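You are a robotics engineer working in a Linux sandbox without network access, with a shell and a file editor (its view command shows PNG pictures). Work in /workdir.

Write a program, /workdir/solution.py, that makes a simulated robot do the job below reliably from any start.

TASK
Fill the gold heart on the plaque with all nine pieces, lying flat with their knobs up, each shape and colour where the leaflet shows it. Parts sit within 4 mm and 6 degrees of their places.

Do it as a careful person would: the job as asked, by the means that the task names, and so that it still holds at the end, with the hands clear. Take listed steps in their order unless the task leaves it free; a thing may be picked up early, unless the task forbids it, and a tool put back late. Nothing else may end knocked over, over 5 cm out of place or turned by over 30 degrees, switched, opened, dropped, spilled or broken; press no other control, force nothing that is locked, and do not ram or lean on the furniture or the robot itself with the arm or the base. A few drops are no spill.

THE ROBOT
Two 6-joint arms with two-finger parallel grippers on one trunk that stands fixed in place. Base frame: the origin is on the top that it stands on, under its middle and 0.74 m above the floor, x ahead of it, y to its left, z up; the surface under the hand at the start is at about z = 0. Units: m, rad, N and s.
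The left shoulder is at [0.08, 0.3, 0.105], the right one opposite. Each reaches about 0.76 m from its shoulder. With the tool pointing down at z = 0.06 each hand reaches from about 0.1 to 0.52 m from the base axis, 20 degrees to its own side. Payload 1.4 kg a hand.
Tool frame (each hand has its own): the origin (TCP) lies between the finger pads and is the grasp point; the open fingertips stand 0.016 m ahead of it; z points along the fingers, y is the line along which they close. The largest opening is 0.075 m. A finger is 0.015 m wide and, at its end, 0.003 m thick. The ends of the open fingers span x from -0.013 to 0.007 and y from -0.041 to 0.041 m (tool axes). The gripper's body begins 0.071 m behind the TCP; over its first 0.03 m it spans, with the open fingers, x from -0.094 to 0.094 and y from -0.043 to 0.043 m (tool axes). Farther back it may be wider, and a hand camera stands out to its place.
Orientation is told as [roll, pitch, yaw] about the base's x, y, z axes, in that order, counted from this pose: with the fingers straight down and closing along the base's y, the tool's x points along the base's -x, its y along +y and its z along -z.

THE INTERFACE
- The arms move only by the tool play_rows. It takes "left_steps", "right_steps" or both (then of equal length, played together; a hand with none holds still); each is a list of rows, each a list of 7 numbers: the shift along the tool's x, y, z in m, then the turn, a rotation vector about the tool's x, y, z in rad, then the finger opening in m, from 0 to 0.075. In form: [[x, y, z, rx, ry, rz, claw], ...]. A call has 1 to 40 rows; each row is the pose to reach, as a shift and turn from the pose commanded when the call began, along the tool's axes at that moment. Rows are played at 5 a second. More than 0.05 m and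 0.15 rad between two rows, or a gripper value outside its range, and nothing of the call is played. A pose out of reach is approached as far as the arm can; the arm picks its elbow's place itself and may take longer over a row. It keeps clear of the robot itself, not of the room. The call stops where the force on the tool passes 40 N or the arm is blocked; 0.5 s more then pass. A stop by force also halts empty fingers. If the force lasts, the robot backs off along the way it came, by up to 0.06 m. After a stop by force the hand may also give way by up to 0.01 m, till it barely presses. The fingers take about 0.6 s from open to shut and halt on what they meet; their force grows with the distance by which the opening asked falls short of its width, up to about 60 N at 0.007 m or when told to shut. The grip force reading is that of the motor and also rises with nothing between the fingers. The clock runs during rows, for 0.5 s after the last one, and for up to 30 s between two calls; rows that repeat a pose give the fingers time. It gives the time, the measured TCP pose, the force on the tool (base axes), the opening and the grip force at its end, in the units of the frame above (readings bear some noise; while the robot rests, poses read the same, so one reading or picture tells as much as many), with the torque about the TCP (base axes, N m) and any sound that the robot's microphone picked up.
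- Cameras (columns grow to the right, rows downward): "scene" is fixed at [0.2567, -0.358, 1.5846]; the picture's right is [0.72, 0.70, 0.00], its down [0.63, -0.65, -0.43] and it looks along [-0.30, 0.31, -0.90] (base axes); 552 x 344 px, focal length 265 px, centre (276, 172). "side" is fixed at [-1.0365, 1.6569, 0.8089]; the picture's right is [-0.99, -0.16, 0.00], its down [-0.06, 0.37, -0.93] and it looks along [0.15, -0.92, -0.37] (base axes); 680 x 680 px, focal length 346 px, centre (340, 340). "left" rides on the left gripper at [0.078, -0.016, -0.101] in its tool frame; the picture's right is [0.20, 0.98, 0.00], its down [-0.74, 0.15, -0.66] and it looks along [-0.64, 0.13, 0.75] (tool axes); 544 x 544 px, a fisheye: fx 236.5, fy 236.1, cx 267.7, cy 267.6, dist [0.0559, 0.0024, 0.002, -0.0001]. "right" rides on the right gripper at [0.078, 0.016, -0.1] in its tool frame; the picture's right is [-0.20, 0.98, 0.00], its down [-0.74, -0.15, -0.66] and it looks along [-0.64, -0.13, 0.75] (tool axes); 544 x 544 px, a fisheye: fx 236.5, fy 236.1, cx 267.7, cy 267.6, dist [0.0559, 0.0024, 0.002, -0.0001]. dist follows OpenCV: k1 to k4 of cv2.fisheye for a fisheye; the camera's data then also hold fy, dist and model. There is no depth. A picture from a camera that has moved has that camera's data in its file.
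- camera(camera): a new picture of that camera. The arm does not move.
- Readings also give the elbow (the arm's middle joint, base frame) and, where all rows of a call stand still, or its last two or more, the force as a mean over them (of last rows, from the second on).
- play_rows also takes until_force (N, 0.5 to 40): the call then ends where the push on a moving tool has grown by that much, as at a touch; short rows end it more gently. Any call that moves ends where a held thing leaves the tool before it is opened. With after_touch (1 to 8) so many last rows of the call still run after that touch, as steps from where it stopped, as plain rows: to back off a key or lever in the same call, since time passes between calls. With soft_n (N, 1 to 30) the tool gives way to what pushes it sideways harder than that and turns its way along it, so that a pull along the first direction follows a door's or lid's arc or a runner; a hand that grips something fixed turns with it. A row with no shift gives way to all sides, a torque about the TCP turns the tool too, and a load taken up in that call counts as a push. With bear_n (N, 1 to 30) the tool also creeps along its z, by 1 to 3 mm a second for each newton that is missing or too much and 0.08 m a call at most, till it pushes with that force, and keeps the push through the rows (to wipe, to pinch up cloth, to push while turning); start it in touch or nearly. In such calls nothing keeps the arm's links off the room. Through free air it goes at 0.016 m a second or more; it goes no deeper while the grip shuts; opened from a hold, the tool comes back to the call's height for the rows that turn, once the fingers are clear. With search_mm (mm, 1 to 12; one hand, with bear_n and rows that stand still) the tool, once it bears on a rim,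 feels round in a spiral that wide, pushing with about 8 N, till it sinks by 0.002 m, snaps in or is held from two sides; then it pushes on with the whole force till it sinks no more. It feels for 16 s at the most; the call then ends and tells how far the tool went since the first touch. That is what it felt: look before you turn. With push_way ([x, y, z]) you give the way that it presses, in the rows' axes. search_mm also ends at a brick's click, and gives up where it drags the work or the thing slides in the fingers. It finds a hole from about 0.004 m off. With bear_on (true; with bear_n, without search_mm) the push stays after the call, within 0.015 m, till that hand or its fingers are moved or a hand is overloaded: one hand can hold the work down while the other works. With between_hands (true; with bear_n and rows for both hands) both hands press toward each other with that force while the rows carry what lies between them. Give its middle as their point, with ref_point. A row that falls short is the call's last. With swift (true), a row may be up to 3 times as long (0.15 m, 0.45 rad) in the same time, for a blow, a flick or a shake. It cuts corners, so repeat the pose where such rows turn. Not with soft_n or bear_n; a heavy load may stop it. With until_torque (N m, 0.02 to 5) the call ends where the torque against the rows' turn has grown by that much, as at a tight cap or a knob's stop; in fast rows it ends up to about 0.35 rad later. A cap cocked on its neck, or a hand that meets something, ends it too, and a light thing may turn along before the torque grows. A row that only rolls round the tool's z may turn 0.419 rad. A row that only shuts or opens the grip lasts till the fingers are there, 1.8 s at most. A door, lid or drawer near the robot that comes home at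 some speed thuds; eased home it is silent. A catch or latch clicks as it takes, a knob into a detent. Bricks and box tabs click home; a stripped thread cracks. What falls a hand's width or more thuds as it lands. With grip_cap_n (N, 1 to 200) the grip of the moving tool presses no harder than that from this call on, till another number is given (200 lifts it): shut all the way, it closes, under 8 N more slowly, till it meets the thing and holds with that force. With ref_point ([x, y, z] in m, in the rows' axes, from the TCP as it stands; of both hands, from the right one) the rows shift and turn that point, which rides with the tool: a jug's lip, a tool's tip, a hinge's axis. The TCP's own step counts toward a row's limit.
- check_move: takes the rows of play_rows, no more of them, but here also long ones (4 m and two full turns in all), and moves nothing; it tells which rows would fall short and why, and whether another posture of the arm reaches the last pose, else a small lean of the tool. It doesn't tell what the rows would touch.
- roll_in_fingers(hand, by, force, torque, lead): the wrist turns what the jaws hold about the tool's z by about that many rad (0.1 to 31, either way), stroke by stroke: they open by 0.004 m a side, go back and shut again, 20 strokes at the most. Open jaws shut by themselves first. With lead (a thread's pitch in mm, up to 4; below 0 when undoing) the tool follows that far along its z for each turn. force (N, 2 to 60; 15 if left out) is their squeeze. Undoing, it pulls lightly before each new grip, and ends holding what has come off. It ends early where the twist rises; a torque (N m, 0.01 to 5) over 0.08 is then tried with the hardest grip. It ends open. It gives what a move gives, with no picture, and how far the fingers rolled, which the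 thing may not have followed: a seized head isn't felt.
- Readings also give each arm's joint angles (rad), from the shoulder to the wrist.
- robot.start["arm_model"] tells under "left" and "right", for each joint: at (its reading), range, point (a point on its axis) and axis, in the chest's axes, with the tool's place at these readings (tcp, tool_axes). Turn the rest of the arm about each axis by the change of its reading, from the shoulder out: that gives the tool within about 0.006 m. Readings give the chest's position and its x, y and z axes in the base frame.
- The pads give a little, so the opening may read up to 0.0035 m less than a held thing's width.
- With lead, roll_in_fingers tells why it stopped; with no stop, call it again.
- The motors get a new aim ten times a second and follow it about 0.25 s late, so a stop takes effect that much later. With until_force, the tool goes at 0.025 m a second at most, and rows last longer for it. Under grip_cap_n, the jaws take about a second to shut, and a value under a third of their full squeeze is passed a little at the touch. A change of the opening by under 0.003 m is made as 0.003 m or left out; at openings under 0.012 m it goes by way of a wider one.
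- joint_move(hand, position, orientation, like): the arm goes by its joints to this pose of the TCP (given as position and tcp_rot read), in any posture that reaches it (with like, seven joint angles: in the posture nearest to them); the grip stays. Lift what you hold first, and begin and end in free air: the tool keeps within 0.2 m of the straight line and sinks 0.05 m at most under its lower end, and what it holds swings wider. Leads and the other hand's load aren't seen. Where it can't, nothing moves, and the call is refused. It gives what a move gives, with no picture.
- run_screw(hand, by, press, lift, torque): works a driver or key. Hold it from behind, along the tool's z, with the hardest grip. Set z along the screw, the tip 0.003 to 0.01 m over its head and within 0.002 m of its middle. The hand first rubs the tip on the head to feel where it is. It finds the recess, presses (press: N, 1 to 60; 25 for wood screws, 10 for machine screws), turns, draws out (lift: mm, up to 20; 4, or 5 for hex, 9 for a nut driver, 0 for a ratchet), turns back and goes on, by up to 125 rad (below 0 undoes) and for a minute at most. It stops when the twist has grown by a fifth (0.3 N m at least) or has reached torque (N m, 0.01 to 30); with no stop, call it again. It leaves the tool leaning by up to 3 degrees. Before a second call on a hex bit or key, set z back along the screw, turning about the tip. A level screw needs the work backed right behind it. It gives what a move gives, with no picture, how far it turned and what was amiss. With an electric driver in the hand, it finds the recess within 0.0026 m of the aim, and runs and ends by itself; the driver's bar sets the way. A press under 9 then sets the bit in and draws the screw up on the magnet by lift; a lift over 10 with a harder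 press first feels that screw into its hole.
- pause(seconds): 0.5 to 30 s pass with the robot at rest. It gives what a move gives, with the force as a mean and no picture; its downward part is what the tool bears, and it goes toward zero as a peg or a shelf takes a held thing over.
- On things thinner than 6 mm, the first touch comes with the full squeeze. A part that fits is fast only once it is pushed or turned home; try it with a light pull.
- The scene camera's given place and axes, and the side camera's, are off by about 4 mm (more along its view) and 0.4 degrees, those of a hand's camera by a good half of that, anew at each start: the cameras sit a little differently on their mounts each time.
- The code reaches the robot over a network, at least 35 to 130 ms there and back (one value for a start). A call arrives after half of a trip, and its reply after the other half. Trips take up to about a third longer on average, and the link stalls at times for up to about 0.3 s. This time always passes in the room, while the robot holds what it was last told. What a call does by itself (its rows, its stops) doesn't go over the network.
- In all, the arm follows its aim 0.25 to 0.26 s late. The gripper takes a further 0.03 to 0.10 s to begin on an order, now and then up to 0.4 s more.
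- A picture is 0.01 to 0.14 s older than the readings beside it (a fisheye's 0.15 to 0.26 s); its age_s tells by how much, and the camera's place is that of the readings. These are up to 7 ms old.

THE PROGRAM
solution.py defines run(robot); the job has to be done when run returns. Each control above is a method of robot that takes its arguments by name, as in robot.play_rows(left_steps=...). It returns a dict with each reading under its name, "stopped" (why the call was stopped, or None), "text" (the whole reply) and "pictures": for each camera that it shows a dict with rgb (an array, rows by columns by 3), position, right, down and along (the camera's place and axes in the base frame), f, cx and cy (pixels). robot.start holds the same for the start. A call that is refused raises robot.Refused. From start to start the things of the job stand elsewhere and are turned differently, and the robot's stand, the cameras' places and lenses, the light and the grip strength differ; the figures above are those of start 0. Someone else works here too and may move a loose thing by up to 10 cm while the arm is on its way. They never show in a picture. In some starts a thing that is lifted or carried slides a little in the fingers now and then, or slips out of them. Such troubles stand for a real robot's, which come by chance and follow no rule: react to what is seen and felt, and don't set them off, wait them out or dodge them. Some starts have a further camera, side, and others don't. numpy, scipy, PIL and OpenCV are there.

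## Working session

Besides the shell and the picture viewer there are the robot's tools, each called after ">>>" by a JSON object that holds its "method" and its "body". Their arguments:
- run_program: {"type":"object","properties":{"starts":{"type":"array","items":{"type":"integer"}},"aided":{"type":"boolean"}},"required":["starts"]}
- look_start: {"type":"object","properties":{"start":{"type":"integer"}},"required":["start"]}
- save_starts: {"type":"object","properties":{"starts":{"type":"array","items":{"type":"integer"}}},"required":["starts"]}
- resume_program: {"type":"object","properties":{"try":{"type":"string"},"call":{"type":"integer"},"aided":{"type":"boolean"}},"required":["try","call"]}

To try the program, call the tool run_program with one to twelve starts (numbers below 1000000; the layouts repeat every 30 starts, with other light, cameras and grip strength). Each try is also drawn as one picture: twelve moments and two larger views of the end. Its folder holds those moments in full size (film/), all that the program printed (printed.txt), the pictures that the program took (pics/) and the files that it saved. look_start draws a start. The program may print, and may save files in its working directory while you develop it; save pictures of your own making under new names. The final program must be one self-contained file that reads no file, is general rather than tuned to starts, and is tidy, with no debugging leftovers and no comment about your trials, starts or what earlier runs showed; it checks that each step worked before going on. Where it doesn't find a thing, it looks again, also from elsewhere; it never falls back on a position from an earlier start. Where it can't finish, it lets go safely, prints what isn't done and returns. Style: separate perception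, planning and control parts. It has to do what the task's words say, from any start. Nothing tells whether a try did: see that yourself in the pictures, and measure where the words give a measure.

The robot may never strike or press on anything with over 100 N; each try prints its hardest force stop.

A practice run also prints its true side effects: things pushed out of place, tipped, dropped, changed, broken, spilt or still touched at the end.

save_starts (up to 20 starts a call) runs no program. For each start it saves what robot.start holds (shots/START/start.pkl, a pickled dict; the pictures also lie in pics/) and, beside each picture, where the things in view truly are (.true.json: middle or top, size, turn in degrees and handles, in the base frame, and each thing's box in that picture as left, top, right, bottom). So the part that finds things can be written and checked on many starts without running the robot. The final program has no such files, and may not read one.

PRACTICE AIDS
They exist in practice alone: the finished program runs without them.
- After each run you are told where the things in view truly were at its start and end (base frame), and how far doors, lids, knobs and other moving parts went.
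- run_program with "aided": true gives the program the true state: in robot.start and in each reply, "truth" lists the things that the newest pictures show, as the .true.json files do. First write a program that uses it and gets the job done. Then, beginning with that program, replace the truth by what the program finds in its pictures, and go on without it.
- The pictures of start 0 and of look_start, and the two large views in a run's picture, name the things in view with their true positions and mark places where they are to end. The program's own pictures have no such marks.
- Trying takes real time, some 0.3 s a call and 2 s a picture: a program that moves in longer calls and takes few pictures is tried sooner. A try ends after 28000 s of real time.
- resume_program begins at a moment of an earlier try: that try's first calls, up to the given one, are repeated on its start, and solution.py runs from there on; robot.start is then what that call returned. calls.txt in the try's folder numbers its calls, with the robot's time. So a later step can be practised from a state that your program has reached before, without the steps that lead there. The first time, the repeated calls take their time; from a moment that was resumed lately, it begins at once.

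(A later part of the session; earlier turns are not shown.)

```bash
cd /workdir; cat src/p2_perception.py
```

```text
# ======================================================================================
# Perception
# ======================================================================================

Fit = namedtuple('Fit', 'pose quality seen')
WORKSPACE = np.array([(0.05, -0.62), (0.64, 0.66)])
LOOSELY = (0.02, 0.02, 0.012, 0.08, 0.08, 0.3)
CLOSELY = (0.004, 0.004, 0.004, 0.04, 0.04, 0.06)


def chroma(pixels):
    logs = np.log(np.maximum(pixels, 0.01))
    return logs[..., ::2] - logs[..., 1:2]


def mat_colour(picture):
    """The colour of the mat, which is the bluest of the pale things under the hand."""
    pixels = picture['rgb'][30:230, 110:440].reshape(-1, 3).astype(np.float32)
    ratios = chroma(pixels)
    pale = (np.abs(ratios - (-0.05, 0.02)) < 0.2).all(1) & (pixels.max(1) < 250) & (pixels.min(1) > 80)
    if pale.sum() < 1500:
        return None
    blueness = ratios[pale, 1] - ratios[pale, 0]
    return np.median(pixels[pale][blueness > np.percentile(blueness, 90) - 0.1], 0)


class View:
    """A picture of a hand camera, balanced on the mat's colour, with the hand itself masked."""

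    def __init__(self, picture, grey, tool, mount, opening):
        self.image = (picture['rgb'] / grey).astype(np.float32)
        self.chroma = chroma(cv2.GaussianBlur(self.image, (0, 0), 1.0))
        self.focal, self.centre = np.array([picture['f'], picture['fy']]), np.array([picture['cx'], picture['cy']])
        self.distortion = np.r_[picture['dist'][::-1], 1.0]
        self.tool, self.opening, self.camera = tool, opening, tool @ mount
        self.to_camera = inv(self.camera)
        self.hidden = self._hand_mask()
        self._likeness = {}

    def _hand_mask(self):
        rows, columns = self.image.shape[:2]
        mask = np.ones((rows, columns), np.uint8)
        cv2.circle(mask, (columns // 2, rows // 2), int(0.505 * rows), 0, -1)
        for side in (-1, 1):
            sections = apply(self.tool, finger_corners(self.opening, side))
            for a, b in zip(sections, sections[1:]):
                self.cover(mask, np.r_[a, b])
        body = [(x, y, z) for x in (-0.09, 0.012) for y in (-0.052, 0.052) for z in (-0.06, -0.16)]
        self.cover(mask, apply(self.tool, np.array(body)))
        mask[:3], mask[-3:], mask[:, :3], mask[:, -3:] = 1, 1, 1, 1
        return mask

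    def cover(self, mask, points):
        hull = cv2.convexHull(np.round(self.project(points)).astype(np.int32))
        cv2.fillConvexPoly(mask, hull, 1)
        cv2.polylines(mask, [hull], True, 1, 3)

    def hiding(self, bodies):
        """The hand's mask with these convex bodies added."""
        mask = self.hidden.copy()
        for points in bodies:
            self.cover(mask, points)
        return mask

    def project(self, points):
        local = points @ self.to_camera[:3, :3].T + self.to_camera[:3, 3]
        radius = np.maximum(np.hypot(local[..., 0], local[..., 1]), 1e-9)
        angle = np.minimum(np.arctan2(radius, local[..., 2]), 1.6)
        scale = angle * np.polyval(self.distortion, angle ** 2) / radius
        return local[..., :2] * scale[..., None] * self.focal + self.centre

    def ray(self, pixel):
        offset = (pixel - self.centre) / self.focal
        radius = angle = max(norm(offset), 1e-9)
        for _ in range(8):
            angle = radius / np.polyval(self.distortion, angle ** 2)
        return self.camera[:3, :3] @ np.r_[offset * np.sin(angle) / radius, np.cos(angle)]

    @staticmethod
    def sample(image, pixels, outside=0):
        pixels = pixels.astype(np.float32)
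        flat = pixels.ndim == 2
        pixels = pixels[None] if flat else pixels
        values = cv2.remap(image, pixels[..., 0], pixels[..., 1], cv2.INTER_LINEAR, borderValue=outside)
        return values[0] if flat else values

    def likeness(self, colour):
        """Per pixel, from -0.5 to 0.5, how much it has that colour; 0 where the hand hides the room."""
        if colour not in self._likeness:
            width = 0.13 if colour == 'mat' else 0.26
            value = 1 / (1 + (norm(self.chroma - COLOURS[colour]) / width) ** 6) - 0.5
            self._likeness[colour] = (value * (self.hidden == 0)).astype(np.float32)
        return self._likeness[colour]

    def shows(self, points):
        """The share of these points that the hand doesn't hide."""
        return 1 - self.sample(self.hidden, self.project(points), 1).mean()

    def across(self, points, tangents, outward):
        """Pixels of edge points, with the unit vectors that cross the edge outward in the picture."""
        pixels = self.project(points)
        along = self.project(points + 1e-4 * tangents) - pixels
        normals = along[:, ::-1] * (1, -1) / np.maximum(norm(along), 1e-12)[:, None]
        flipped = ((self.project(points + 1e-4 * outward) - pixels) * normals).sum(1) < 0
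        return pixels, np.where(flipped[:, None], -normals, normals)

    def profiles(self, pixels, normals, steps):
        """Colours on lines across an edge, and their change from step to step."""
        grid = pixels[:, None] + steps[:, None] * normals[:, None]
        along = (normals[:, ::-1] * (1, -1))[:, None]
        colours = sum(self.sample(self.image, grid + k * along) for k in (-1.2, 0, 1.2)) / 3
        change = colours[:, 7:-5] - colours[:, 5:-7] + 0.7 * (colours[:, 8:-4] - colours[:, 4:-8])
        return grid, colours[:, 1:-11], change


def best_peaks(strength, merit, steps):
    """For each profile, the place and merit of its best peak of strength."""
    peak = np.zeros(strength.shape, bool)
    peak[:, 1:-1] = (strength[:, 1:-1] >= strength[:, :-2]) & (strength[:, 1:-1] > strength[:, 2:])
    merit = merit * peak
    rows, best = np.arange(len(merit)), np.clip(merit.argmax(1), 1, len(steps) - 2)
    before, top, after = (strength[rows, best + k] for k in (-1, 0, 1))
    nudge = 0.25 * (before - after) / np.minimum(before - 2 * top + after, -1e-6)
    return steps[best] + np.clip(nudge, -0.25, 0.25), merit[rows, best]


def find_edges(view, edges, placed, reach, mask):
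    """Looks for each edge point within `reach` pixels of where the pose puts it."""
    rotation, points = placed[:3, :3], apply(placed, edges.points)
    pixels, normals = view.across(points, np.cross(Z, edges.normals) @ rotation.T, edges.normals @ rotation.T)
    wall = ((view.project(points - edges.drop[:, None] * rotation[:, 2]) - pixels) * normals).sum(1)
    steps = np.arange(-reach - 3, reach + 3.01, 0.5)
    grid, inner, change = view.profiles(pixels, normals, steps)
    free = view.sample(mask, grid, 1) == 0
    strength = norm(change)
    contrast = strength / (norm(inner) + 0.3)
    merit = np.minimum(contrast, 0.25) * (contrast > 0.05) * free[:, 6:-6] * free[:, 2:-10]
    merit *= np.exp(-0.5 * (norm(chroma(inner) - edges.colour[:, None]) / 0.17) ** 2 - 0.5 * (steps[6:-6] / reach) ** 2)
    merit *= (wall[:, None] < 1.5) | (change.sum(2) < 0)
    offsets, merit = best_peaks(strength, merit, steps[6:-6])
    weights = (merit > 0.015) * np.where((wall > 0.2) & (wall < 2.5), 0.3, 1.0)
    middle = len(steps) // 2
    return pixels + offsets[:, None] * normals, normals, weights, free[:, middle] & free[:, middle - 4]


def align(view, points, found, normals, weights, placed, prior, spread, noise):
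    """Moves a pose till its points lie on the found edges; gives it with the misses in pixels."""
    stiffness = 1 / np.square(spread)
    nudges = np.array([np.eye(4)] + [twist(1e-5 * e) for e in np.eye(6)])
    for step in range(5):
        misses = ((view.project(apply(placed @ nudges, points)) - found) * normals).sum(-1)
        if step == 4:
            return placed, misses[0]
        slope = (misses[1:] - misses[0]) / 1e-5
        scale = max(0.5, noise / (3 + step))
        weighted = slope * weights / (1 + (misses[0] / scale) ** 2) ** 2 / scale ** 2
        pull = weighted @ misses[0] + stiffness * untwist(inv(prior) @ placed)
        placed = placed @ twist(-np.linalg.solve(weighted @ slope.T + np.diag(stiffness), pull))


def refine(view, thing, guess, spread, reaches, mask=None, edges=None):
    """Fits a thing's upper edges to the picture, starting from a guess that is `spread` uncertain."""
    placed, edges = guess, edges or thing.edges
    mask = view.hidden if mask is None else mask
    for reach in reaches:
        hidden = mask.copy()
        if thing is not PLAQUE:
            view.cover(hidden, apply(placed, KNOB))
        found, normals, weights, visible = find_edges(view, edges, placed, reach, hidden)
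        placed, misses = align(view, edges.points, found, normals, weights, placed, guess, spread, reach)
    hits = (np.abs(misses) < 0.8) & (weights > 0) & visible
    return Fit(placed, hits.sum() / max(visible.sum(), 1), hits.mean())


def match(view, thing, plane, reach, step, yaws):
    """The score and pose of the best match of the thing's colour patch within `reach` on a plane."""
    inner = int(thing.radius / step) + 4
    outer = inner + int(reach / step)
    axis = np.arange(-outer, outer + 1) * step
    grid = np.stack(np.broadcast_arrays(axis, axis[:, None], 0.7 * PLATE), -1)
    top = view.sample(view.likeness(thing.colour), view.project(grid @ plane[:3, :3].T + plane[:3, 3]))
    best = (-1.0, plane)
    for yaw in yaws:
        kernel = np.zeros((2 * inner + 1,) * 2, np.float32)
        for points, sign in ((thing.inside, 1), (thing.outside, -1)):
            cells = np.round(points @ turn(2, yaw)[:2, :2].T / step).astype(int) + inner
            np.add.at(kernel, (cells[:, 1], cells[:, 0]), sign / len(points))
        _, score, _, cell = cv2.minMaxLoc(cv2.matchTemplate(top, kernel, cv2.TM_CCORR))
        if score > best[0]:
            best = (score, plane @ planar(*((np.array(cell) + inner - outer) * step), 0, yaw))
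    return best


def all_yaws(thing, step=0.13):
    period = 2 * np.pi / thing.symmetry
    return np.linspace(0, period, int(period / step), endpoint=False)


def plaque_edges(placed_pieces):
    """The plaque's edges, less the stretches of the rim that pieces (posed in its frame) lie against."""
    keep = np.ones(len(PLAQUE.edges.points), bool)
    for piece, placed in placed_pieces.items():
        keep &= piece.distance(apply(inv(placed), PLAQUE.edges.points)) > 0.006
    return Edges(*(column[keep] for column in PLAQUE.edges))


def find_plaque(view, expected, contents, mask=None):
    """The plaque's pose: near where it is expected, else anywhere in the picture."""
    def searches():
        if expected is not None:
            yield expected
            yield match(view, PLAQUE, expected, 0.03, 0.002, (-0.08, 0, 0.08))[1]
        yield match(view, PLAQUE, shift(0.35, 0.05, FLOOR), 0.36, 0.004, all_yaws(PLAQUE, 0.1))[1]

    edges = plaque_edges(contents)
    for guess in searches():
        hidden = view.hidden.copy() if mask is None else mask.copy()
        for placed in contents.values():
            view.cover(hidden, apply(guess @ placed, KNOB))
        fit = refine(view, PLAQUE, guess, LOOSELY, (12, 8, 5, 3, 2), hidden, edges)
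        if fit.quality > 0.6 and fit.seen > 0.25 and tilt_of(fit.pose) < 0.2:
            return fit
    return None


def knob_shows(view, piece, placed):
    """Whether bare wood, not the piece's colour or the mat, shows where the knob's top should be."""
    top = apply(placed, KNOB[KNOB[:, 2] > PLATE] * (0.55, 0.55, 1))
    pixels = view.project(top)
    free = view.sample(view.hidden, pixels, 1) == 0
    if free.sum() < 4:
        return True
    seen = view.sample(view.chroma, pixels)[free]
    wood = norm(seen - COLOURS['wood'])
    return ((wood < norm(seen - COLOURS[piece.colour])) & (wood < 0.4)).mean() > 0.6


def patch_agreement(view, piece, placed):
    """From -1 to 1, how well the piece's colour fills its outline in the picture and ends there."""
    mask = view.hiding([apply(placed, KNOB)])
    inside = view.project(apply(placed, at_height(np.r_[piece.inside, 0.6 * piece.inside], PLATE)))
    rings = [view.project(apply(placed, at_height(piece.outside, z))) for z in (0, PLATE)]
    coloured = [view.sample(view.likeness(piece.colour), pixels) > 0 for pixels in [inside] + rings]
    free_in, free_low, free_high = (view.sample(mask, pixels, 1) == 0 for pixels in [inside] + rings)
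    if not free_in.any() or not (free_low & free_high).any():
        return -1.0
    return coloured[0][free_in].mean() - (coloured[1] & coloured[2])[free_low & free_high].mean()


def patches(view, piece, plaque):
    """Places where patches of the piece's colour and of about its size lie, with the height of what is under them."""
    count, _, stats, centres = cv2.connectedComponentsWithStats((view.likeness(piece.colour) > 0).astype(np.uint8))
    for area, centre in zip(stats[1:count, cv2.CC_STAT_AREA], centres[1:count]):
        ray = view.ray(centre)
        if area < 40 or ray[2] > -0.45:
            continue
        for height in (FLOOR + PLATE / 2, MAT_TOP):
            distance = (height + PLATE - view.camera[2, 3]) / ray[2]
            point = view.camera[:3, 3] + distance * ray
            if plaque is not None and np.abs(apply(inv(plaque), point[None])[0, :2]).max() < PLAQUE_HALF:
                break
        share = area * (distance / view.focal[0]) ** 2 / -ray[2] / piece.area
        if 0.25 < share < 4 and (WORKSPACE[0] < point[:2]).all() and (point[:2] < WORKSPACE[1]).all():
            yield shift(point[0], point[1], height)


def find_piece(view, piece, expected=None, plaque=None):
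    """The pose of a piece that lies knob up, level or leaning: where expected, else anywhere in the picture."""
    def fits(guesses):
        rough = [refine(view, piece, guess, LOOSELY, (7, 5, 3)) for guess in guesses]
        fine = [refine(view, piece, fit.pose, LOOSELY, (3, 2)) for fit in rough if fit.quality > 0.4]
        fine = [fit._replace(quality=fit.quality * patch_agreement(view, piece, fit.pose)) for fit in fine]
        return [fit for fit in fine if fit.quality > 0.66 and fit.seen > 0.5 and -0.012 < fit.pose[2, 3] < 0.05
                and knob_shows(view, piece, fit.pose)]

    def leaning(spot):
        planes = [spot @ turn(2, way) @ turn(0, lean) @ turn(2, -way) for lean in (0.25, 0.5)
                  for way in np.arange(8) * np.pi / 4]
        matches = sorted((match(view, piece, plane, 0.02, 0.002, all_yaws(piece)) for plane in planes),
                         key=lambda m: -m[0])
        return [placed for _, placed in matches[:6]]

    found = fits([expected]) if expected is not None else []
    if not any(fit.quality > 0.85 for fit in found):
        for spot in patches(view, piece, plaque):
            score, guess = match(view, piece, spot, 0.025, 0.0015, all_yaws(piece))
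            if score > 0.35:
                level = fits([guess])
                found += level if any(fit.quality > 0.85 for fit in level) else level + fits(leaning(spot))
    return max(found, key=lambda fit: fit.quality - 0.1 * tilt_of(fit.pose), default=None)


def find_held(view, piece, expected):
    """The pose of the piece that hangs in the fingers, or None."""
    def guesses():
        yield expected
        for pitch in (0, -0.3, 0.3, -0.6, 0.6):
            swung = view.tool @ shift(0, 0, 0.008) @ turn(1, pitch) @ shift(0, 0, -0.008) @ inv(view.tool) @ expected
            yield match(view, piece, swung, 0.012, 0.0015, np.arange(-4, 5) * 0.1)[1]

    for guess in guesses():
        fit = refine(view, piece, refine(view, piece, guess, LOOSELY, (6, 4)).pose, LOOSELY, (3, 2, 2))
        knob = apply(inv(view.tool) @ fit.pose, np.array([[0, 0, KNOB_TOP - 0.004]]))[0]
        if fit.quality > 0.7 and fit.seen > 0.3 and abs(knob[1]) < 0.003 and norm(knob - (0, 0, 0.006)) < 0.014:
            return fit
    return None


def find_seated(view, piece, expected, mask):
    """The pose of a piece that lies flat on the plaque about where expected, or None."""
    fit = refine(view, piece, expected, (0.003, 0.003, 1e-5, 1e-4, 1e-4, 0.05), (4, 3, 2), mask)
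    return fit if fit.quality > 0.7 and fit.seen > 0.45 else None


def in_plain_view(view, piece, placed):
    sight = placed[:3, 3] - view.camera[:3, 3]
    return norm(sight) < 0.3 and sight[2] < -0.6 * norm(sight) and view.shows(apply(placed, piece.body * 1.2)) > 0.95


def at_rest(placed):
    """A measured pose, set level if it is nearly so."""
    return levelled(placed, placed[2, 3]) if tilt_of(placed) < 0.06 else placed


def turned_like(piece, placed, model):
    """Of the poses that look the same for this piece, the one nearest to the model."""
    period = 2 * np.pi / piece.symmetry
    return placed @ turn(2, period * np.round(yaw_of(inv(placed) @ model) / period))


def find_mat(views):
    """The middle of the mat, which lies square to the robot, or None."""
    step = 0.004
    xs, ys = np.arange(0.0, 0.72, step), np.arange(-0.66, 0.72, step)
    grid = np.stack(np.broadcast_arrays(xs, ys[:, None], MAT_TOP), -1)
    top = np.zeros(grid.shape[:2], np.float32)
    for view in views:
        steep = norm(grid[..., :2] - view.camera[:2, 3]) < 1.8 * view.camera[2, 3]
        top += steep * view.sample(view.likeness('mat'), view.project(grid))
    size = np.round(2 * MAT_HALF[::-1] / step).astype(int)
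    scores = cv2.matchTemplate(np.sign(top) + 0.3, np.ones(size, np.float32), cv2.TM_CCORR)
    _, score, _, cell = cv2.minMaxLoc(scores)
    return np.array([xs[cell[0]], ys[cell[1]]]) + MAT_HALF - step / 2 if score > 0.3 * size.prod() else None


def find_fingers(view):
    """How far the open fingers stand from where the view's mount puts them, in the tool frame."""
    points, tangents, outward = [], [], []
    t = np.linspace(0.15, 0.85, 6)[:, None]
    for side in (-1, 1):
        corners = finger_corners(view.opening, side)
        runs = [(corners[k, c], corners[k + 1, c], way * side * Y) for k in range(3) for c, way in ((1, 1), (3, -1))]
        for start, end, way in runs + [(0.7 * corners[0, 0] + 0.3 * corners[0, 1], corners[0, 1], Z)]:
            points.append(start + t * (end - start))
            tangents += [(end - start) / norm(end - start)] * len(t)
            outward += [way] * len(t)
    points, rotation, placed = np.concatenate(points), view.tool[:3, :3], view.tool
    for reach in (12, 8, 5, 3, 2):
        pixels, normals = view.across(apply(placed, points), tangents @ rotation.T, outward @ rotation.T)
        steps = np.arange(-reach - 3, reach + 3.01, 0.5)
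        _, inner, change = view.profiles(pixels, normals, steps)
        strength = change.sum(2)
        merit = strength * (inner.mean(2) < 0.65) * (norm(chroma(inner) - COLOURS['white']) < 0.4)
        offsets, merit = best_peaks(strength, merit, steps[6:-6])
        placed, misses = align(view, points, pixels + offsets[:, None] * normals, normals, merit > 0.15, placed,
                               view.tool, (0.004,) * 3 + (1e-4,) * 3, reach)
    return untwist(inv(view.tool) @ placed)[:3] if ((np.abs(misses) < 1) & (merit > 0.15)).mean() > 0.6 else None
```

```bash
cd /workdir; cat src/p3_planning.py; cat src/p4_control.py
```

```text
# ======================================================================================
# Planning
# ======================================================================================

Transfer = namedtuple('Transfer', 'side grasp spot cost')
AZIMUTH, SHOULDER, ELBOW, PITCH, SWING, ROLL = range(6)
JOINT_MARGIN = np.array([0.1, 0.1, 0.1, 0.07, 0.1, 0.1])
LEAST_ELBOW = 0.3
PAD = np.array([-0.001, 0.0, 0.008])    # the point between the pads that goes on the knob's axis
TIP_GAP = 0.003                         # between the fingertips and the plate
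PICK_OPENING, RELEASE_OPENING = 0.028, 0.020
CARRY_HEIGHT = 0.062                    # of a piece's underside
GRASP_YAWS, GRASP_LEANS = np.radians(np.arange(0, 360, 15)), np.radians([-32, -24, -16, -8, 0, 10, 20])


class Kinematics:
    """One arm. Its joints count from a pose with all links upright and the tool along them."""

    def __init__(self, start, side):
        model, real = start['arm_model'][side], [0, 1, 3, 4, 5, 6]
        points, axes = np.array(model['point'])[real] + start['chest position'], np.array(model['axis'])[real]
        tool = pose(np.array(model['tool_axes']).T, np.add(model['tcp'], start['chest position']))
        wrist = points[4] + axes[4] * ((points[3] - points[4]) @ axes[4])
        self.base = points[0, :2]
        self.shoulder = norm(points[1, :2] - self.base), points[1, 2]
        self.links = norm(np.diff([*points[1:4], wrist], axis=0))
        self.hand = shift(*-apply(inv(tool), wrist[None])[0])
        joints = self.joints(tool)
        spins = self.jacobian(joints, tool)[3:].T @ tool[:3, :3].T
        ends = np.array(model['range'])[real] - np.array(model['at'])[real, None]
        self.low, self.high = np.sort(joints[:, None] + np.sign((spins * axes).sum(1))[:, None] * ends).T

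    def tool(self, joints):
        q = np.moveaxis(joints, -1, 0)
        result = shift(*self.base, 0) @ turn(2, q[AZIMUTH]) @ shift(self.shoulder[0], 0, self.shoulder[1])
        for angle, link in zip(q[SHOULDER:SWING], self.links):
            result = result @ turn(1, angle) @ shift(0, 0, link)
        return result @ turn(0, q[SWING]) @ turn(2, q[ROLL]) @ self.hand

    def joints(self, tool):
        """The joints for a tool pose or an array of them; beyond the reach, the elbow comes out straight."""
        wrist = tool @ inv(self.hand)
        offset = wrist[..., :2, 3] - self.base
        azimuth = np.arctan2(offset[..., 1], offset[..., 0])
        r = turn(2, -azimuth) @ wrist
        pitch = np.arctan2(r[..., 0, 2], r[..., 2, 2]) % (2 * np.pi)
        upper, fore, last = self.links
        out = norm(offset) - self.shoulder[0] - last * np.sin(pitch)
        up = wrist[..., 2, 3] - self.shoulder[1] - last * np.cos(pitch)
        elbow = np.arccos(np.clip((out ** 2 + up ** 2 - upper ** 2 - fore ** 2) / (2 * upper * fore), -1, 1))
        shoulder = np.arctan2(out, up) - np.arctan2(fore * np.sin(elbow), upper + fore * np.cos(elbow))
        return np.stack([azimuth, shoulder, elbow, pitch - shoulder - elbow,
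                         -np.arcsin(np.clip(r[..., 1, 2], -1, 1)), np.arctan2(r[..., 1, 0], r[..., 1, 1])], -1)

    def jacobian(self, joints, frame):
        """How a frame that rides with the tool moves, in its own axes, for each joint."""
        grip = inv(self.tool(joints)) @ frame
        return np.array([untwist(inv(frame) @ t @ grip) for t in self.tool(joints + 1e-5 * np.eye(6))]).T / 1e-5

    def allows(self, joints, share=1.0):
        inside = (joints > self.low + share * JOINT_MARGIN) & (joints < self.high - share * JOINT_MARGIN)
        return inside.all(-1) & (joints[..., ELBOW] > share * LEAST_ELBOW)

    def sweep(self, start, end, t):
        """Tool poses between two sets of joints: the wrist swings round the base, and what is level stays so."""
        ends = np.array([start, end])
        tools = self.tool(ends)
        radius = norm((tools @ inv(self.hand))[:, :2, 3] - self.base)
        headings = ends[:, AZIMUTH] - ends[:, ROLL]
        first, last = turn(2, -headings) @ tools
        lean = Rotation.from_matrix(first[:3, :3].T @ last[:3, :3]).as_rotvec()
        azimuth, radius, heading, height = (a + t * (b - a) for a, b in
                                            (ends[:, AZIMUTH], radius, headings, tools[:, 2, 3]))
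        result = turn(2, heading)
        result[:, :3, :3] = result[:, :3, :3] @ first[:3, :3] @ Rotation.from_rotvec(t[:, None] * lean).as_matrix()
        result[:, :2, 3] = self.base + radius[:, None] * np.c_[np.cos(azimuth), np.sin(azimuth)]
        result = result @ self.hand
        result[:, 2, 3] = height
        return result


def hand_points(opening):
    """Points on the fingers' lower parts and on the hand's body, in the tool frame."""
    corners = np.concatenate([finger_corners(opening, side)[:4] for side in (-1, 1)])
    backs = (corners[:, 1] + corners[:, 2]) / 2
    slants = np.concatenate([np.linspace(c[0, 2], c[2, 2], 7) for c in (corners[:4], corners[4:])])
    body = [(x, y, z) for x, z in ((-0.094, -0.071), (0.094, -0.085), (-0.094, -0.13), (0.1, -0.13))
            for y in (-0.045, 0, 0.045)]
    return np.r_[corners.reshape(-1, 3), backs, slants, body]


class Scene:
    """What is known of the things on the table."""

    def __init__(self):
        self.mat = None         # its middle
        self.plaque = None
        self.loose = {}         # piece: pose in the base frame
        self.seated = {}        # piece: pose in the plaque's frame

    def others(self, piece):
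        """The poses of the other pieces in the base frame."""
        poses = {**self.loose, **{other: self.plaque @ placed for other, placed in self.seated.items()}}
        return {other: placed for other, placed in poses.items() if other is not piece}

    def leaflet_gap(self, points):
        """The leaflet leans back from just behind the mat."""
        if self.mat is None:
            return np.ones(points.shape[:-1])
        ahead = self.mat[0] + MAT_HALF[0] + LEAFLET_GAP - points[..., 0]
        gap = ahead * np.cos(LEAFLET_LEAN) + points[..., 2] * np.sin(LEAFLET_LEAN)
        return np.maximum(gap, np.abs(points[..., 1] - self.mat[1]) - 0.3)

    def plaque_gap(self, points):
        local = apply(inv(self.plaque), points)
        return np.maximum(np.abs(local[..., :2]).max(-1) - PLAQUE_HALF, local[..., 2] - PLATE)

    def clearance(self, points, piece):
        """For each set of points, how near it comes to the plaque and to the knobs of the other pieces."""
        gap = self.plaque_gap(points).min(-1) + 0.004
        for placed in self.others(piece).values():
            if norm(points[..., 0, :2] - placed[:2, 3]).min() < 0.16:
                local = apply(inv(placed), points)
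                knob = np.maximum(np.hypot(local[..., 0], local[..., 1]) - KNOB_RADIUS, local[..., 2] - KNOB_TOP)
                gap = np.minimum(gap, knob.min(-1))
        return gap

    def free_spots(self, piece):
        """Places on the mat where the piece can lie, turned any way."""
        axes = [np.linspace(-half + 0.035, half - 0.035, int(half / 0.014)) for half in MAT_HALF]
        spots = at_height(self.mat + np.stack(np.meshgrid(*axes), -1).reshape(-1, 2), MAT_TOP)
        gap = np.minimum(self.plaque_gap(spots), self.leaflet_gap(spots))
        for other, placed in self.others(piece).items():
            gap = np.minimum(gap, other.distance(apply(inv(placed), spots)))
        return spots[gap > piece.radius + 0.012]


def grasp_pose(yaw, lean):
    """The tool's pose in a piece's frame, holding the knob."""
    tips = FINGER[0, 1:3] - PAD[0]
    depth = (FINGER[0, 0] - PAD[2]) * np.cos(lean) + np.maximum(*(-x * np.sin(lean) for x in tips))
    return turn(2, yaw) @ shift(0, 0, PLATE + TIP_GAP + depth) @ turn(1, lean) @ TOOL_DOWN @ shift(*-PAD)


def raised(tool, height):
    return shift(0, 0, height) @ tool


def post_gap(arm, points):
    """For each set of points, how near it comes to the arm's own foot or to the trunk."""
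    return np.minimum(norm(points[..., :2] - arm.kinematics.base) - 0.06, norm(points[..., :2]) - 0.07).min(-1)


def pose_costs(arm, scene, piece, placed, grasps, fine=False):
    """How awkward it is for an arm to hold a piece there with each grasp; infinite where it can't."""
    tools = placed @ grasps
    joints = arm.joints_for(tools)
    lifted = arm.joints_for(raised(tools, np.maximum(CARRY_HEIGHT - placed[..., 2, 3], 0.02)))
    fits = arm.kinematics.allows(joints) & arm.kinematics.allows(lifted)
    costs = np.full(fits.shape, np.inf)
    if fits.any():
        points = apply(tools[fits], hand_points(RELEASE_OPENING if fine else PICK_OPENING))
        room = np.minimum(scene.clearance(points, piece), scene.leaflet_gap(points).min(-1) - 0.006)
        room = np.minimum(room, 0.3 * post_gap(arm, points))
        stretch = np.maximum(1.0 - joints[fits][:, ELBOW], 0) / 0.5
        lean = tilt_of(tools[fits] @ TOOL_DOWN) / 0.4
        cost = (3 if fine else 1) * (stretch ** 2 + lean ** 2) + (np.maximum(0.007 - room, 0) / 0.003) ** 2
        costs[fits] = np.where(room > 0, cost + 0.2 * joints[fits][:, ROLL] ** 2, np.inf)
    return costs


def usable(arm, scene, piece, placed, grasp, fine=False):
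    return np.isfinite(pose_costs(arm, scene, piece, placed, grasp[None], fine)[0])


def slot_poses(scene, piece):
    return [scene.plaque @ piece.slot @ turn(2, 2 * np.pi * k / piece.symmetry) for k in range(piece.symmetry)]


def plan_transfer(arms, scene, piece, shunned=()):
    """The next move of a loose piece: into the heart (spot None), or to a spot from where that is easier."""
    start = scene.loose[piece]
    grasps = grasp_pose(GRASP_YAWS[:, None], GRASP_LEANS)
    picks = {side: pose_costs(arm, scene, piece, start, grasps) for side, arm in arms.items()}
    for side, tool in shunned:
        moves = inv(tool) @ start @ grasps
        picks[side] += 5 * ((norm(moves[..., :3, 3]) < 0.03) & (np.trace(moves, axis1=-2, axis2=-1) > 3.85))
    places = {side: np.min([pose_costs(arm, scene, piece, slot, grasps, True) for slot in slot_poses(scene, piece)], 0)
              for side, arm in arms.items()}

    def best(side, costs, spot):
        index = np.unravel_index(costs.argmin(), costs.shape)
        return Transfer(side, grasps[index], spot, costs[index])

    plans = [best(side, picks[side] + places[side], None) for side in arms]
    detour = 4.0
    if min(plan.cost for plan in plans) > detour + min(costs.min() for costs in places.values()):
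        count = len(GRASP_YAWS)
        turned = (np.arange(count)[:, None] + np.arange(count)) % count
        spots = scene.free_spots(piece)
        rests = {side: pose_costs(arm, scene, piece, shift(*spots.T)[:, None, None], grasps)[:, turned]
                 for side, arm in arms.items()}
        onward = np.min([(rests[side] + places[side]).min((2, 3)) for side in arms], 0)
        distance = norm(spots[:, :2] - scene.plaque[:2, 3])[:, None]
        onward = np.minimum(onward, 40 + 40 * distance) + 3 * distance + detour
        for side in arms if len(spots) else ():
            totals = (rests[side] + picks[side]).min((2, 3)) + onward
            spot, yaw = np.unravel_index(totals.argmin(), totals.shape)
            plans.append(best(side, rests[side][spot, yaw] + picks[side] + onward[spot, yaw],
                              planar(*spots[spot], GRASP_YAWS[yaw])))
    plan = min(plans, key=lambda plan: plan.cost)
    return plan if np.isfinite(plan.cost) else None


def play_in_heart(piece, poses, neighbours):
    """The least gap between the piece, at each of these poses on the plaque, and the rim or a neighbour."""
    points = apply(poses, at_height(piece.outline, 0))
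    folded = np.stack([np.abs(points[..., 0]), points[..., 1]], -1) - HEART_TIP - (UNIT, 3 * UNIT)
    in_lobe = folded.sum(-1) > 0
    gap = LOBE + RIM_INNER - np.where(in_lobe, norm(folded), (folded[..., 0] - folded[..., 1]) / np.sqrt(2))
    cusp = np.array([[0, HEART_TIP[1] + 4 * UNIT + RIM_INNER * np.sqrt(2), 0]])
    back = inv(poses)
    gap = np.minimum(gap.min(-1), piece.distance(apply(back, cusp))[..., 0])
    for other, placed in neighbours.items():
        theirs = apply(placed, at_height(other.outline, 0))
        near = piece.distance(apply(inv(piece.slot), theirs)) < 0.008
        facing = other.distance(apply(inv(placed) @ piece.slot, at_height(piece.outline, 0))) < 0.008
        if near.any() and facing.any():
            gap = np.minimum(gap, piece.distance(apply(back, theirs[near])).min(-1))
            gap = np.minimum(gap, other.distance(apply(inv(placed), points[..., facing, :])).min(-1))
    return gap


def plan_entry(piece, neighbours):
    """Where on the plaque the piece goes down with most play, that play, and where it lies once backed home."""
    offsets = np.arange(-15, 16) * 0.0002
    x, y, yaw = np.stack(np.meshgrid(offsets, offsets, (0,) if piece.nudge is not None else (-0.01, 0, 0.01)), -1).reshape(-1, 3).T
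    poses = piece.slot @ planar(x, y, 0, yaw)
    play = play_in_heart(piece, poses, neighbours)
    entry = (np.minimum(play, 0.0016) - 0.05 * np.hypot(x, y) - 0.004 * np.abs(yaw)).argmax()
    if piece.nudge is None:
        return poses[entry], play[entry], poses[entry]
    backed = np.where((play >= min(0, play[entry])) & (yaw == yaw[entry]), np.c_[x, y] @ piece.nudge, -1)
    return poses[entry], play[entry], poses[backed.argmax()]


def in_place(piece, placed):
    """Whether a piece, posed in the plaque's frame, lies flat in its place."""
    error = inv(piece.slot) @ placed
    period = 2 * np.pi / piece.symmetry
    return (norm(error[:2, 3]) < 0.0037 and abs((yaw_of(error) + period / 2) % period - period / 2) < 0.09
            and abs(error[2, 3]) < 0.0022 and tilt_of(error) < 0.06)


def viewpoint(arm, scene, target, distance, heading=0.0):
    """A tool pose whose camera sees the target clear of the fingers, as steeply as the arm allows; or None."""
    outward = np.subtract(target[:2], arm.kinematics.base)
    bearing = np.arctan2(outward[1], outward[0])
    leans, turns = np.meshgrid(np.arange(0, 0.75, 0.05), heading * np.linspace(1, 0, 5))
    tools = turn(2, bearing) @ turn(1, -leans.ravel()) @ turn(2, turns.ravel()) @ TOOL_DOWN
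    sight = tools[:, :3, :3] @ np.array([-np.sin(0.25), 0, np.cos(0.25)])
    tools = shift(*(target - distance * sight).T) @ tools @ shift(*-arm.mount[:3, 3])
    points = apply(tools, hand_points(OPEN))
    joints = arm.joints_for(tools)
    fits = arm.kinematics.allows(joints) & (joints[:, ELBOW] > 0.6) & (points[..., 2].min(1) > 0.065)
    fits &= (scene.leaflet_gap(points).min(1) > 0.03) & (post_gap(arm, points) > 0.01)
    return tools[fits.argmax()] if fits.any() else None


def calibrate(arms, sightings):
    """Sets the arms' joint zeros so that all sightings show one level plaque at its known height."""
    def misses(x):
        plaque = inv(planar(x[12], x[13], FLOOR, x[14]))
        zeros = dict(zip(arms, x[:12].reshape(2, 6)))
        poses = [plaque @ arms[side].kinematics.tool(joints + zeros[side]) @ seen for side, joints, seen in sightings]
        noise = (0.002, 0.002, 0.001, 0.004, 0.004, 0.01)
        return np.concatenate([untwist(placed) / noise for placed in poses] + [x[:12] / 0.035])

    side, joints, seen = sightings[-1]
    last = arms[side].kinematics.tool(joints) @ seen
    x = np.r_[np.zeros(12), last[:2, 3], yaw_of(last)]
    for loss in ('soft_l1', 'cauchy'):
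        x = least_squares(misses, x, loss=loss, f_scale=2.0, x_scale=0.01).x
    for arm, zeros in zip(arms.values(), x[:12].reshape(2, 6)):
        arm.zeros = zeros


# ======================================================================================
# Control
# ======================================================================================

Shot = namedtuple('Shot', 'picture joints opening')
FRICTION = np.array([0.005, 0.020, 0.014, 0.011, 0.013, 0.012])     # by how much each joint trails its command
BACK_OFF = np.array([0.007, -0.016, -0.014, 0.014, 0.012, 0.016])


class Halted(Exception):
    """An arm did not play all its rows."""


class Arm:
    """Moves an arm so that its joints, and not just their commands, end where they should."""

    def __init__(self, robot, side, scene):
        self.robot, self.side, self.scene = robot, side, scene
        self.kinematics = Kinematics(robot.start, side)
        self._read(robot.start)
        self.command, self.opening = self.joints, OPEN
        self.zeros = np.zeros(6)
        self.lag = np.c_[np.zeros(6), FRICTION]     # per joint: steady offset and friction
        self.lag_doubt = np.square(FRICTION)[:, None, None] * np.diag([0.5, 0.1])
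        picture = robot.start['pictures'][side]
        axes = Rotation.from_matrix(np.array([picture['right'], picture['down'], picture['along']]).T).as_matrix()
        self.mount = inv(self.tool()) @ pose(axes, picture['position'])
        self.grey = mat_colour(picture)

    def _read(self, reply):
        rotation = Rotation.from_euler('xyz', reply[self.side + '_tcp_rot']).as_matrix()
        self.joints = self.kinematics.joints(pose(rotation, reply[self.side + '_position']) @ TOOL_DOWN)
        self.width = reply[self.side + '_gripper_width']

    def tool(self, joints=None):
        return self.kinematics.tool((self.joints if joints is None else joints) + self.zeros)

    def joints_for(self, tool):
        return self.kinematics.joints(tool) - self.zeros

    def shoot(self):
        shot = Shot(self.robot.camera(camera=self.side)['pictures'][self.side], self.joints, self.width)
        if self.grey is None:
            self.grey = mat_colour(shot.picture)
        return shot

    def view(self, shot=None):
        shot = shot or self.shoot()
        grey = np.full(3, 170.0) if self.grey is None else self.grey
        return View(shot.picture, grey, self.tool(shot.joints), self.mount, shot.opening)

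    def _play(self, commands):
        steps = []
        for start, end in zip([self.command, *commands], commands):
            move = untwist(inv(self.kinematics.tool(start)) @ self.kinematics.tool(end))
            count = int(max(norm(move[:3]) / 0.04, norm(move[3:]) / 0.135, np.abs(end - start).max() / 0.25)) + 1
            steps += list(np.linspace(start, end, count + 1)[1:])
        for first in range(0, len(steps), 40):
            batch = np.array(steps[first:first + 40])
            moves = inv(self.kinematics.tool(self.command)) @ self.kinematics.tool(batch)
            rows = [[*untwist(move).tolist(), self.opening] for move in moves]
            reply = self.robot.play_rows(**{self.side + '_steps': rows})
            self._read(reply)
            self.command = batch[-1]
            trouble = reply['stopped'] or next((reply[key] for key in reply if 'out of reach' in key), None)
            if trouble:
                self.command = self.joints - self.lag[:, 0]
                self.lag_doubt[:, 0, 0] += np.square(FRICTION)
                raise Halted(f'{self.side} arm: {trouble}')

    def follow(self, path, free=True):
        """Leads each moving joint by its friction. In free air, it learns from where the joints came to rest."""
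        path = np.array(path)
        steps = np.diff(np.r_[[self.joints], path], axis=0)
        ways = np.clip(steps / 0.0003, -1, 1)
        commands = path - self.lag[:, 0] + ways * self.lag[:, 1]
        commands = np.clip(commands, self.kinematics.low + 0.01, self.kinematics.high - 0.01)
        commands[:, ELBOW] = np.maximum(commands[:, ELBOW], 0.1)
        start = self.joints
        self._play([*commands, commands[-1], commands[-1]])
        self.lag_doubt += (np.square(FRICTION)[:, None, None] * np.diag([0.1, 0.03])
                           * min(norm(self.joints - start) + 0.02, 1))
        if free:
            last_run = np.abs((steps * np.cumprod((ways * ways[-1] > 0)[::-1], 0)[::-1]).sum(0))
            for joint in np.flatnonzero((last_run > 0.7 * FRICTION) & (np.abs(ways[-1]) == 1)):
                self._learn(joint, ways[-1, joint])

    def _learn(self, joint, way):
        effect, doubt = np.array([1, -way]), self.lag_doubt[joint]
        gain = doubt @ effect / (effect @ doubt @ effect + (0.12 * FRICTION[joint]) ** 2)
        self.lag[joint] += gain * (self.joints[joint] - self.command[joint] - effect @ self.lag[joint])
        self.lag[joint, 1] = np.clip(self.lag[joint, 1], 0.4 * FRICTION[joint], 2 * FRICTION[joint])
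        doubt -= np.outer(gain, effect @ doubt)

    def _leg(self, start, end, pace, load):
        """Joints along the way from one pose to the next, kept off the leaflet."""
        tools = self.kinematics.tool(np.array([start, end]))
        span = max(norm(tools[1, :3, 3] - tools[0, :3, 3]) / pace, np.abs(end - start).max() / (4 * pace))
        t = np.linspace(0, 1, int(span) + 3)
        tools = self.kinematics.sweep(start + self.zeros, end + self.zeros, t + 0.4 * t * (1 - t) * (2 * t - 1))
        gap = self.scene.leaflet_gap(apply(tools, np.r_[hand_points(self.opening), load])).min(1)
        wanted = np.minimum(0.03, min(gap[0], gap[-1]) + 0.2 * np.minimum(t, 1 - t))
        return list(self.joints_for(shift(-1.2 * np.maximum(wanted - gap, 0), 0, 0) @ tools)[1:])

    def glide(self, tools, pace=0.008, load=np.zeros((0, 3)), free=True):
        """Goes through these tool poses at `pace` metres a row."""
        ends = [self.joints] + [self.joints_for(tool) for tool in tools]
        self.follow([q for start, end in zip(ends, ends[1:]) for q in self._leg(start, end, pace, load)], free)

    def travel(self, goal, load=np.zeros((0, 3))):
        """Rises till the hand and its load (points in the tool frame) clear all knobs, and crosses to the goal."""
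        def cleared(tool):
            lowest = apply(tool, np.r_[hand_points(self.opening), load])[:, 2].min()
            return raised(tool, max(CARRY_HEIGHT - lowest, 0))

        stops = [self.tool(), cleared(self.tool()), cleared(goal)]
        stops = [stop for last, stop in zip(stops, stops[1:]) if np.abs(stop - last).max() > 0.004]
        if stops and np.abs(stops[-1] - goal).max() <= 0.004:
            stops.pop()
        self.glide(stops + [goal], 0.025, load)

    def settle(self, goal, which=slice(None)):
        """Backs the chosen joints off and brings them to the goal, always from the same side."""
        end, away = self.joints.copy(), np.zeros(6)
        end[which], away[which] = goal[which], BACK_OFF[which]
        self.follow([(self.joints + end) / 2 + away / 2] + [end + share * away for share in (1, 0.66, 0.33, 0)])

    def shoulder_arc(self, joints, height):
        """The joints after the shoulder alone has raised the tool by that much."""
        result = joints.copy()
        goal = self.tool(joints)[2, 3] + height
        for _ in range(3):
            position = self.tool(result)[:3, 3]
            lever = norm(position[:2] - self.kinematics.base) - self.kinematics.shoulder[0]
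            result[SHOULDER] += (position[2] - goal) / lever
        return result

    def dip(self, height, rows):
        """Raises or lowers the tool with the shoulder alone, which keeps it truest to its line."""
        self.follow(np.linspace(self.joints, self.shoulder_arc(self.joints, height), rows + 1)[1:], free=False)

    def set_fingers(self, opening):
        """Relaxes the joints where they stand, and opens or shuts the fingers."""
        self.opening = opening
        self.follow([self.joints] * 3, free=False)

    def holds_knob(self):
        return 2 * KNOB_RADIUS - 0.005 < self.width < 2 * KNOB_RADIUS + 0.003 and self.opening == 0
```

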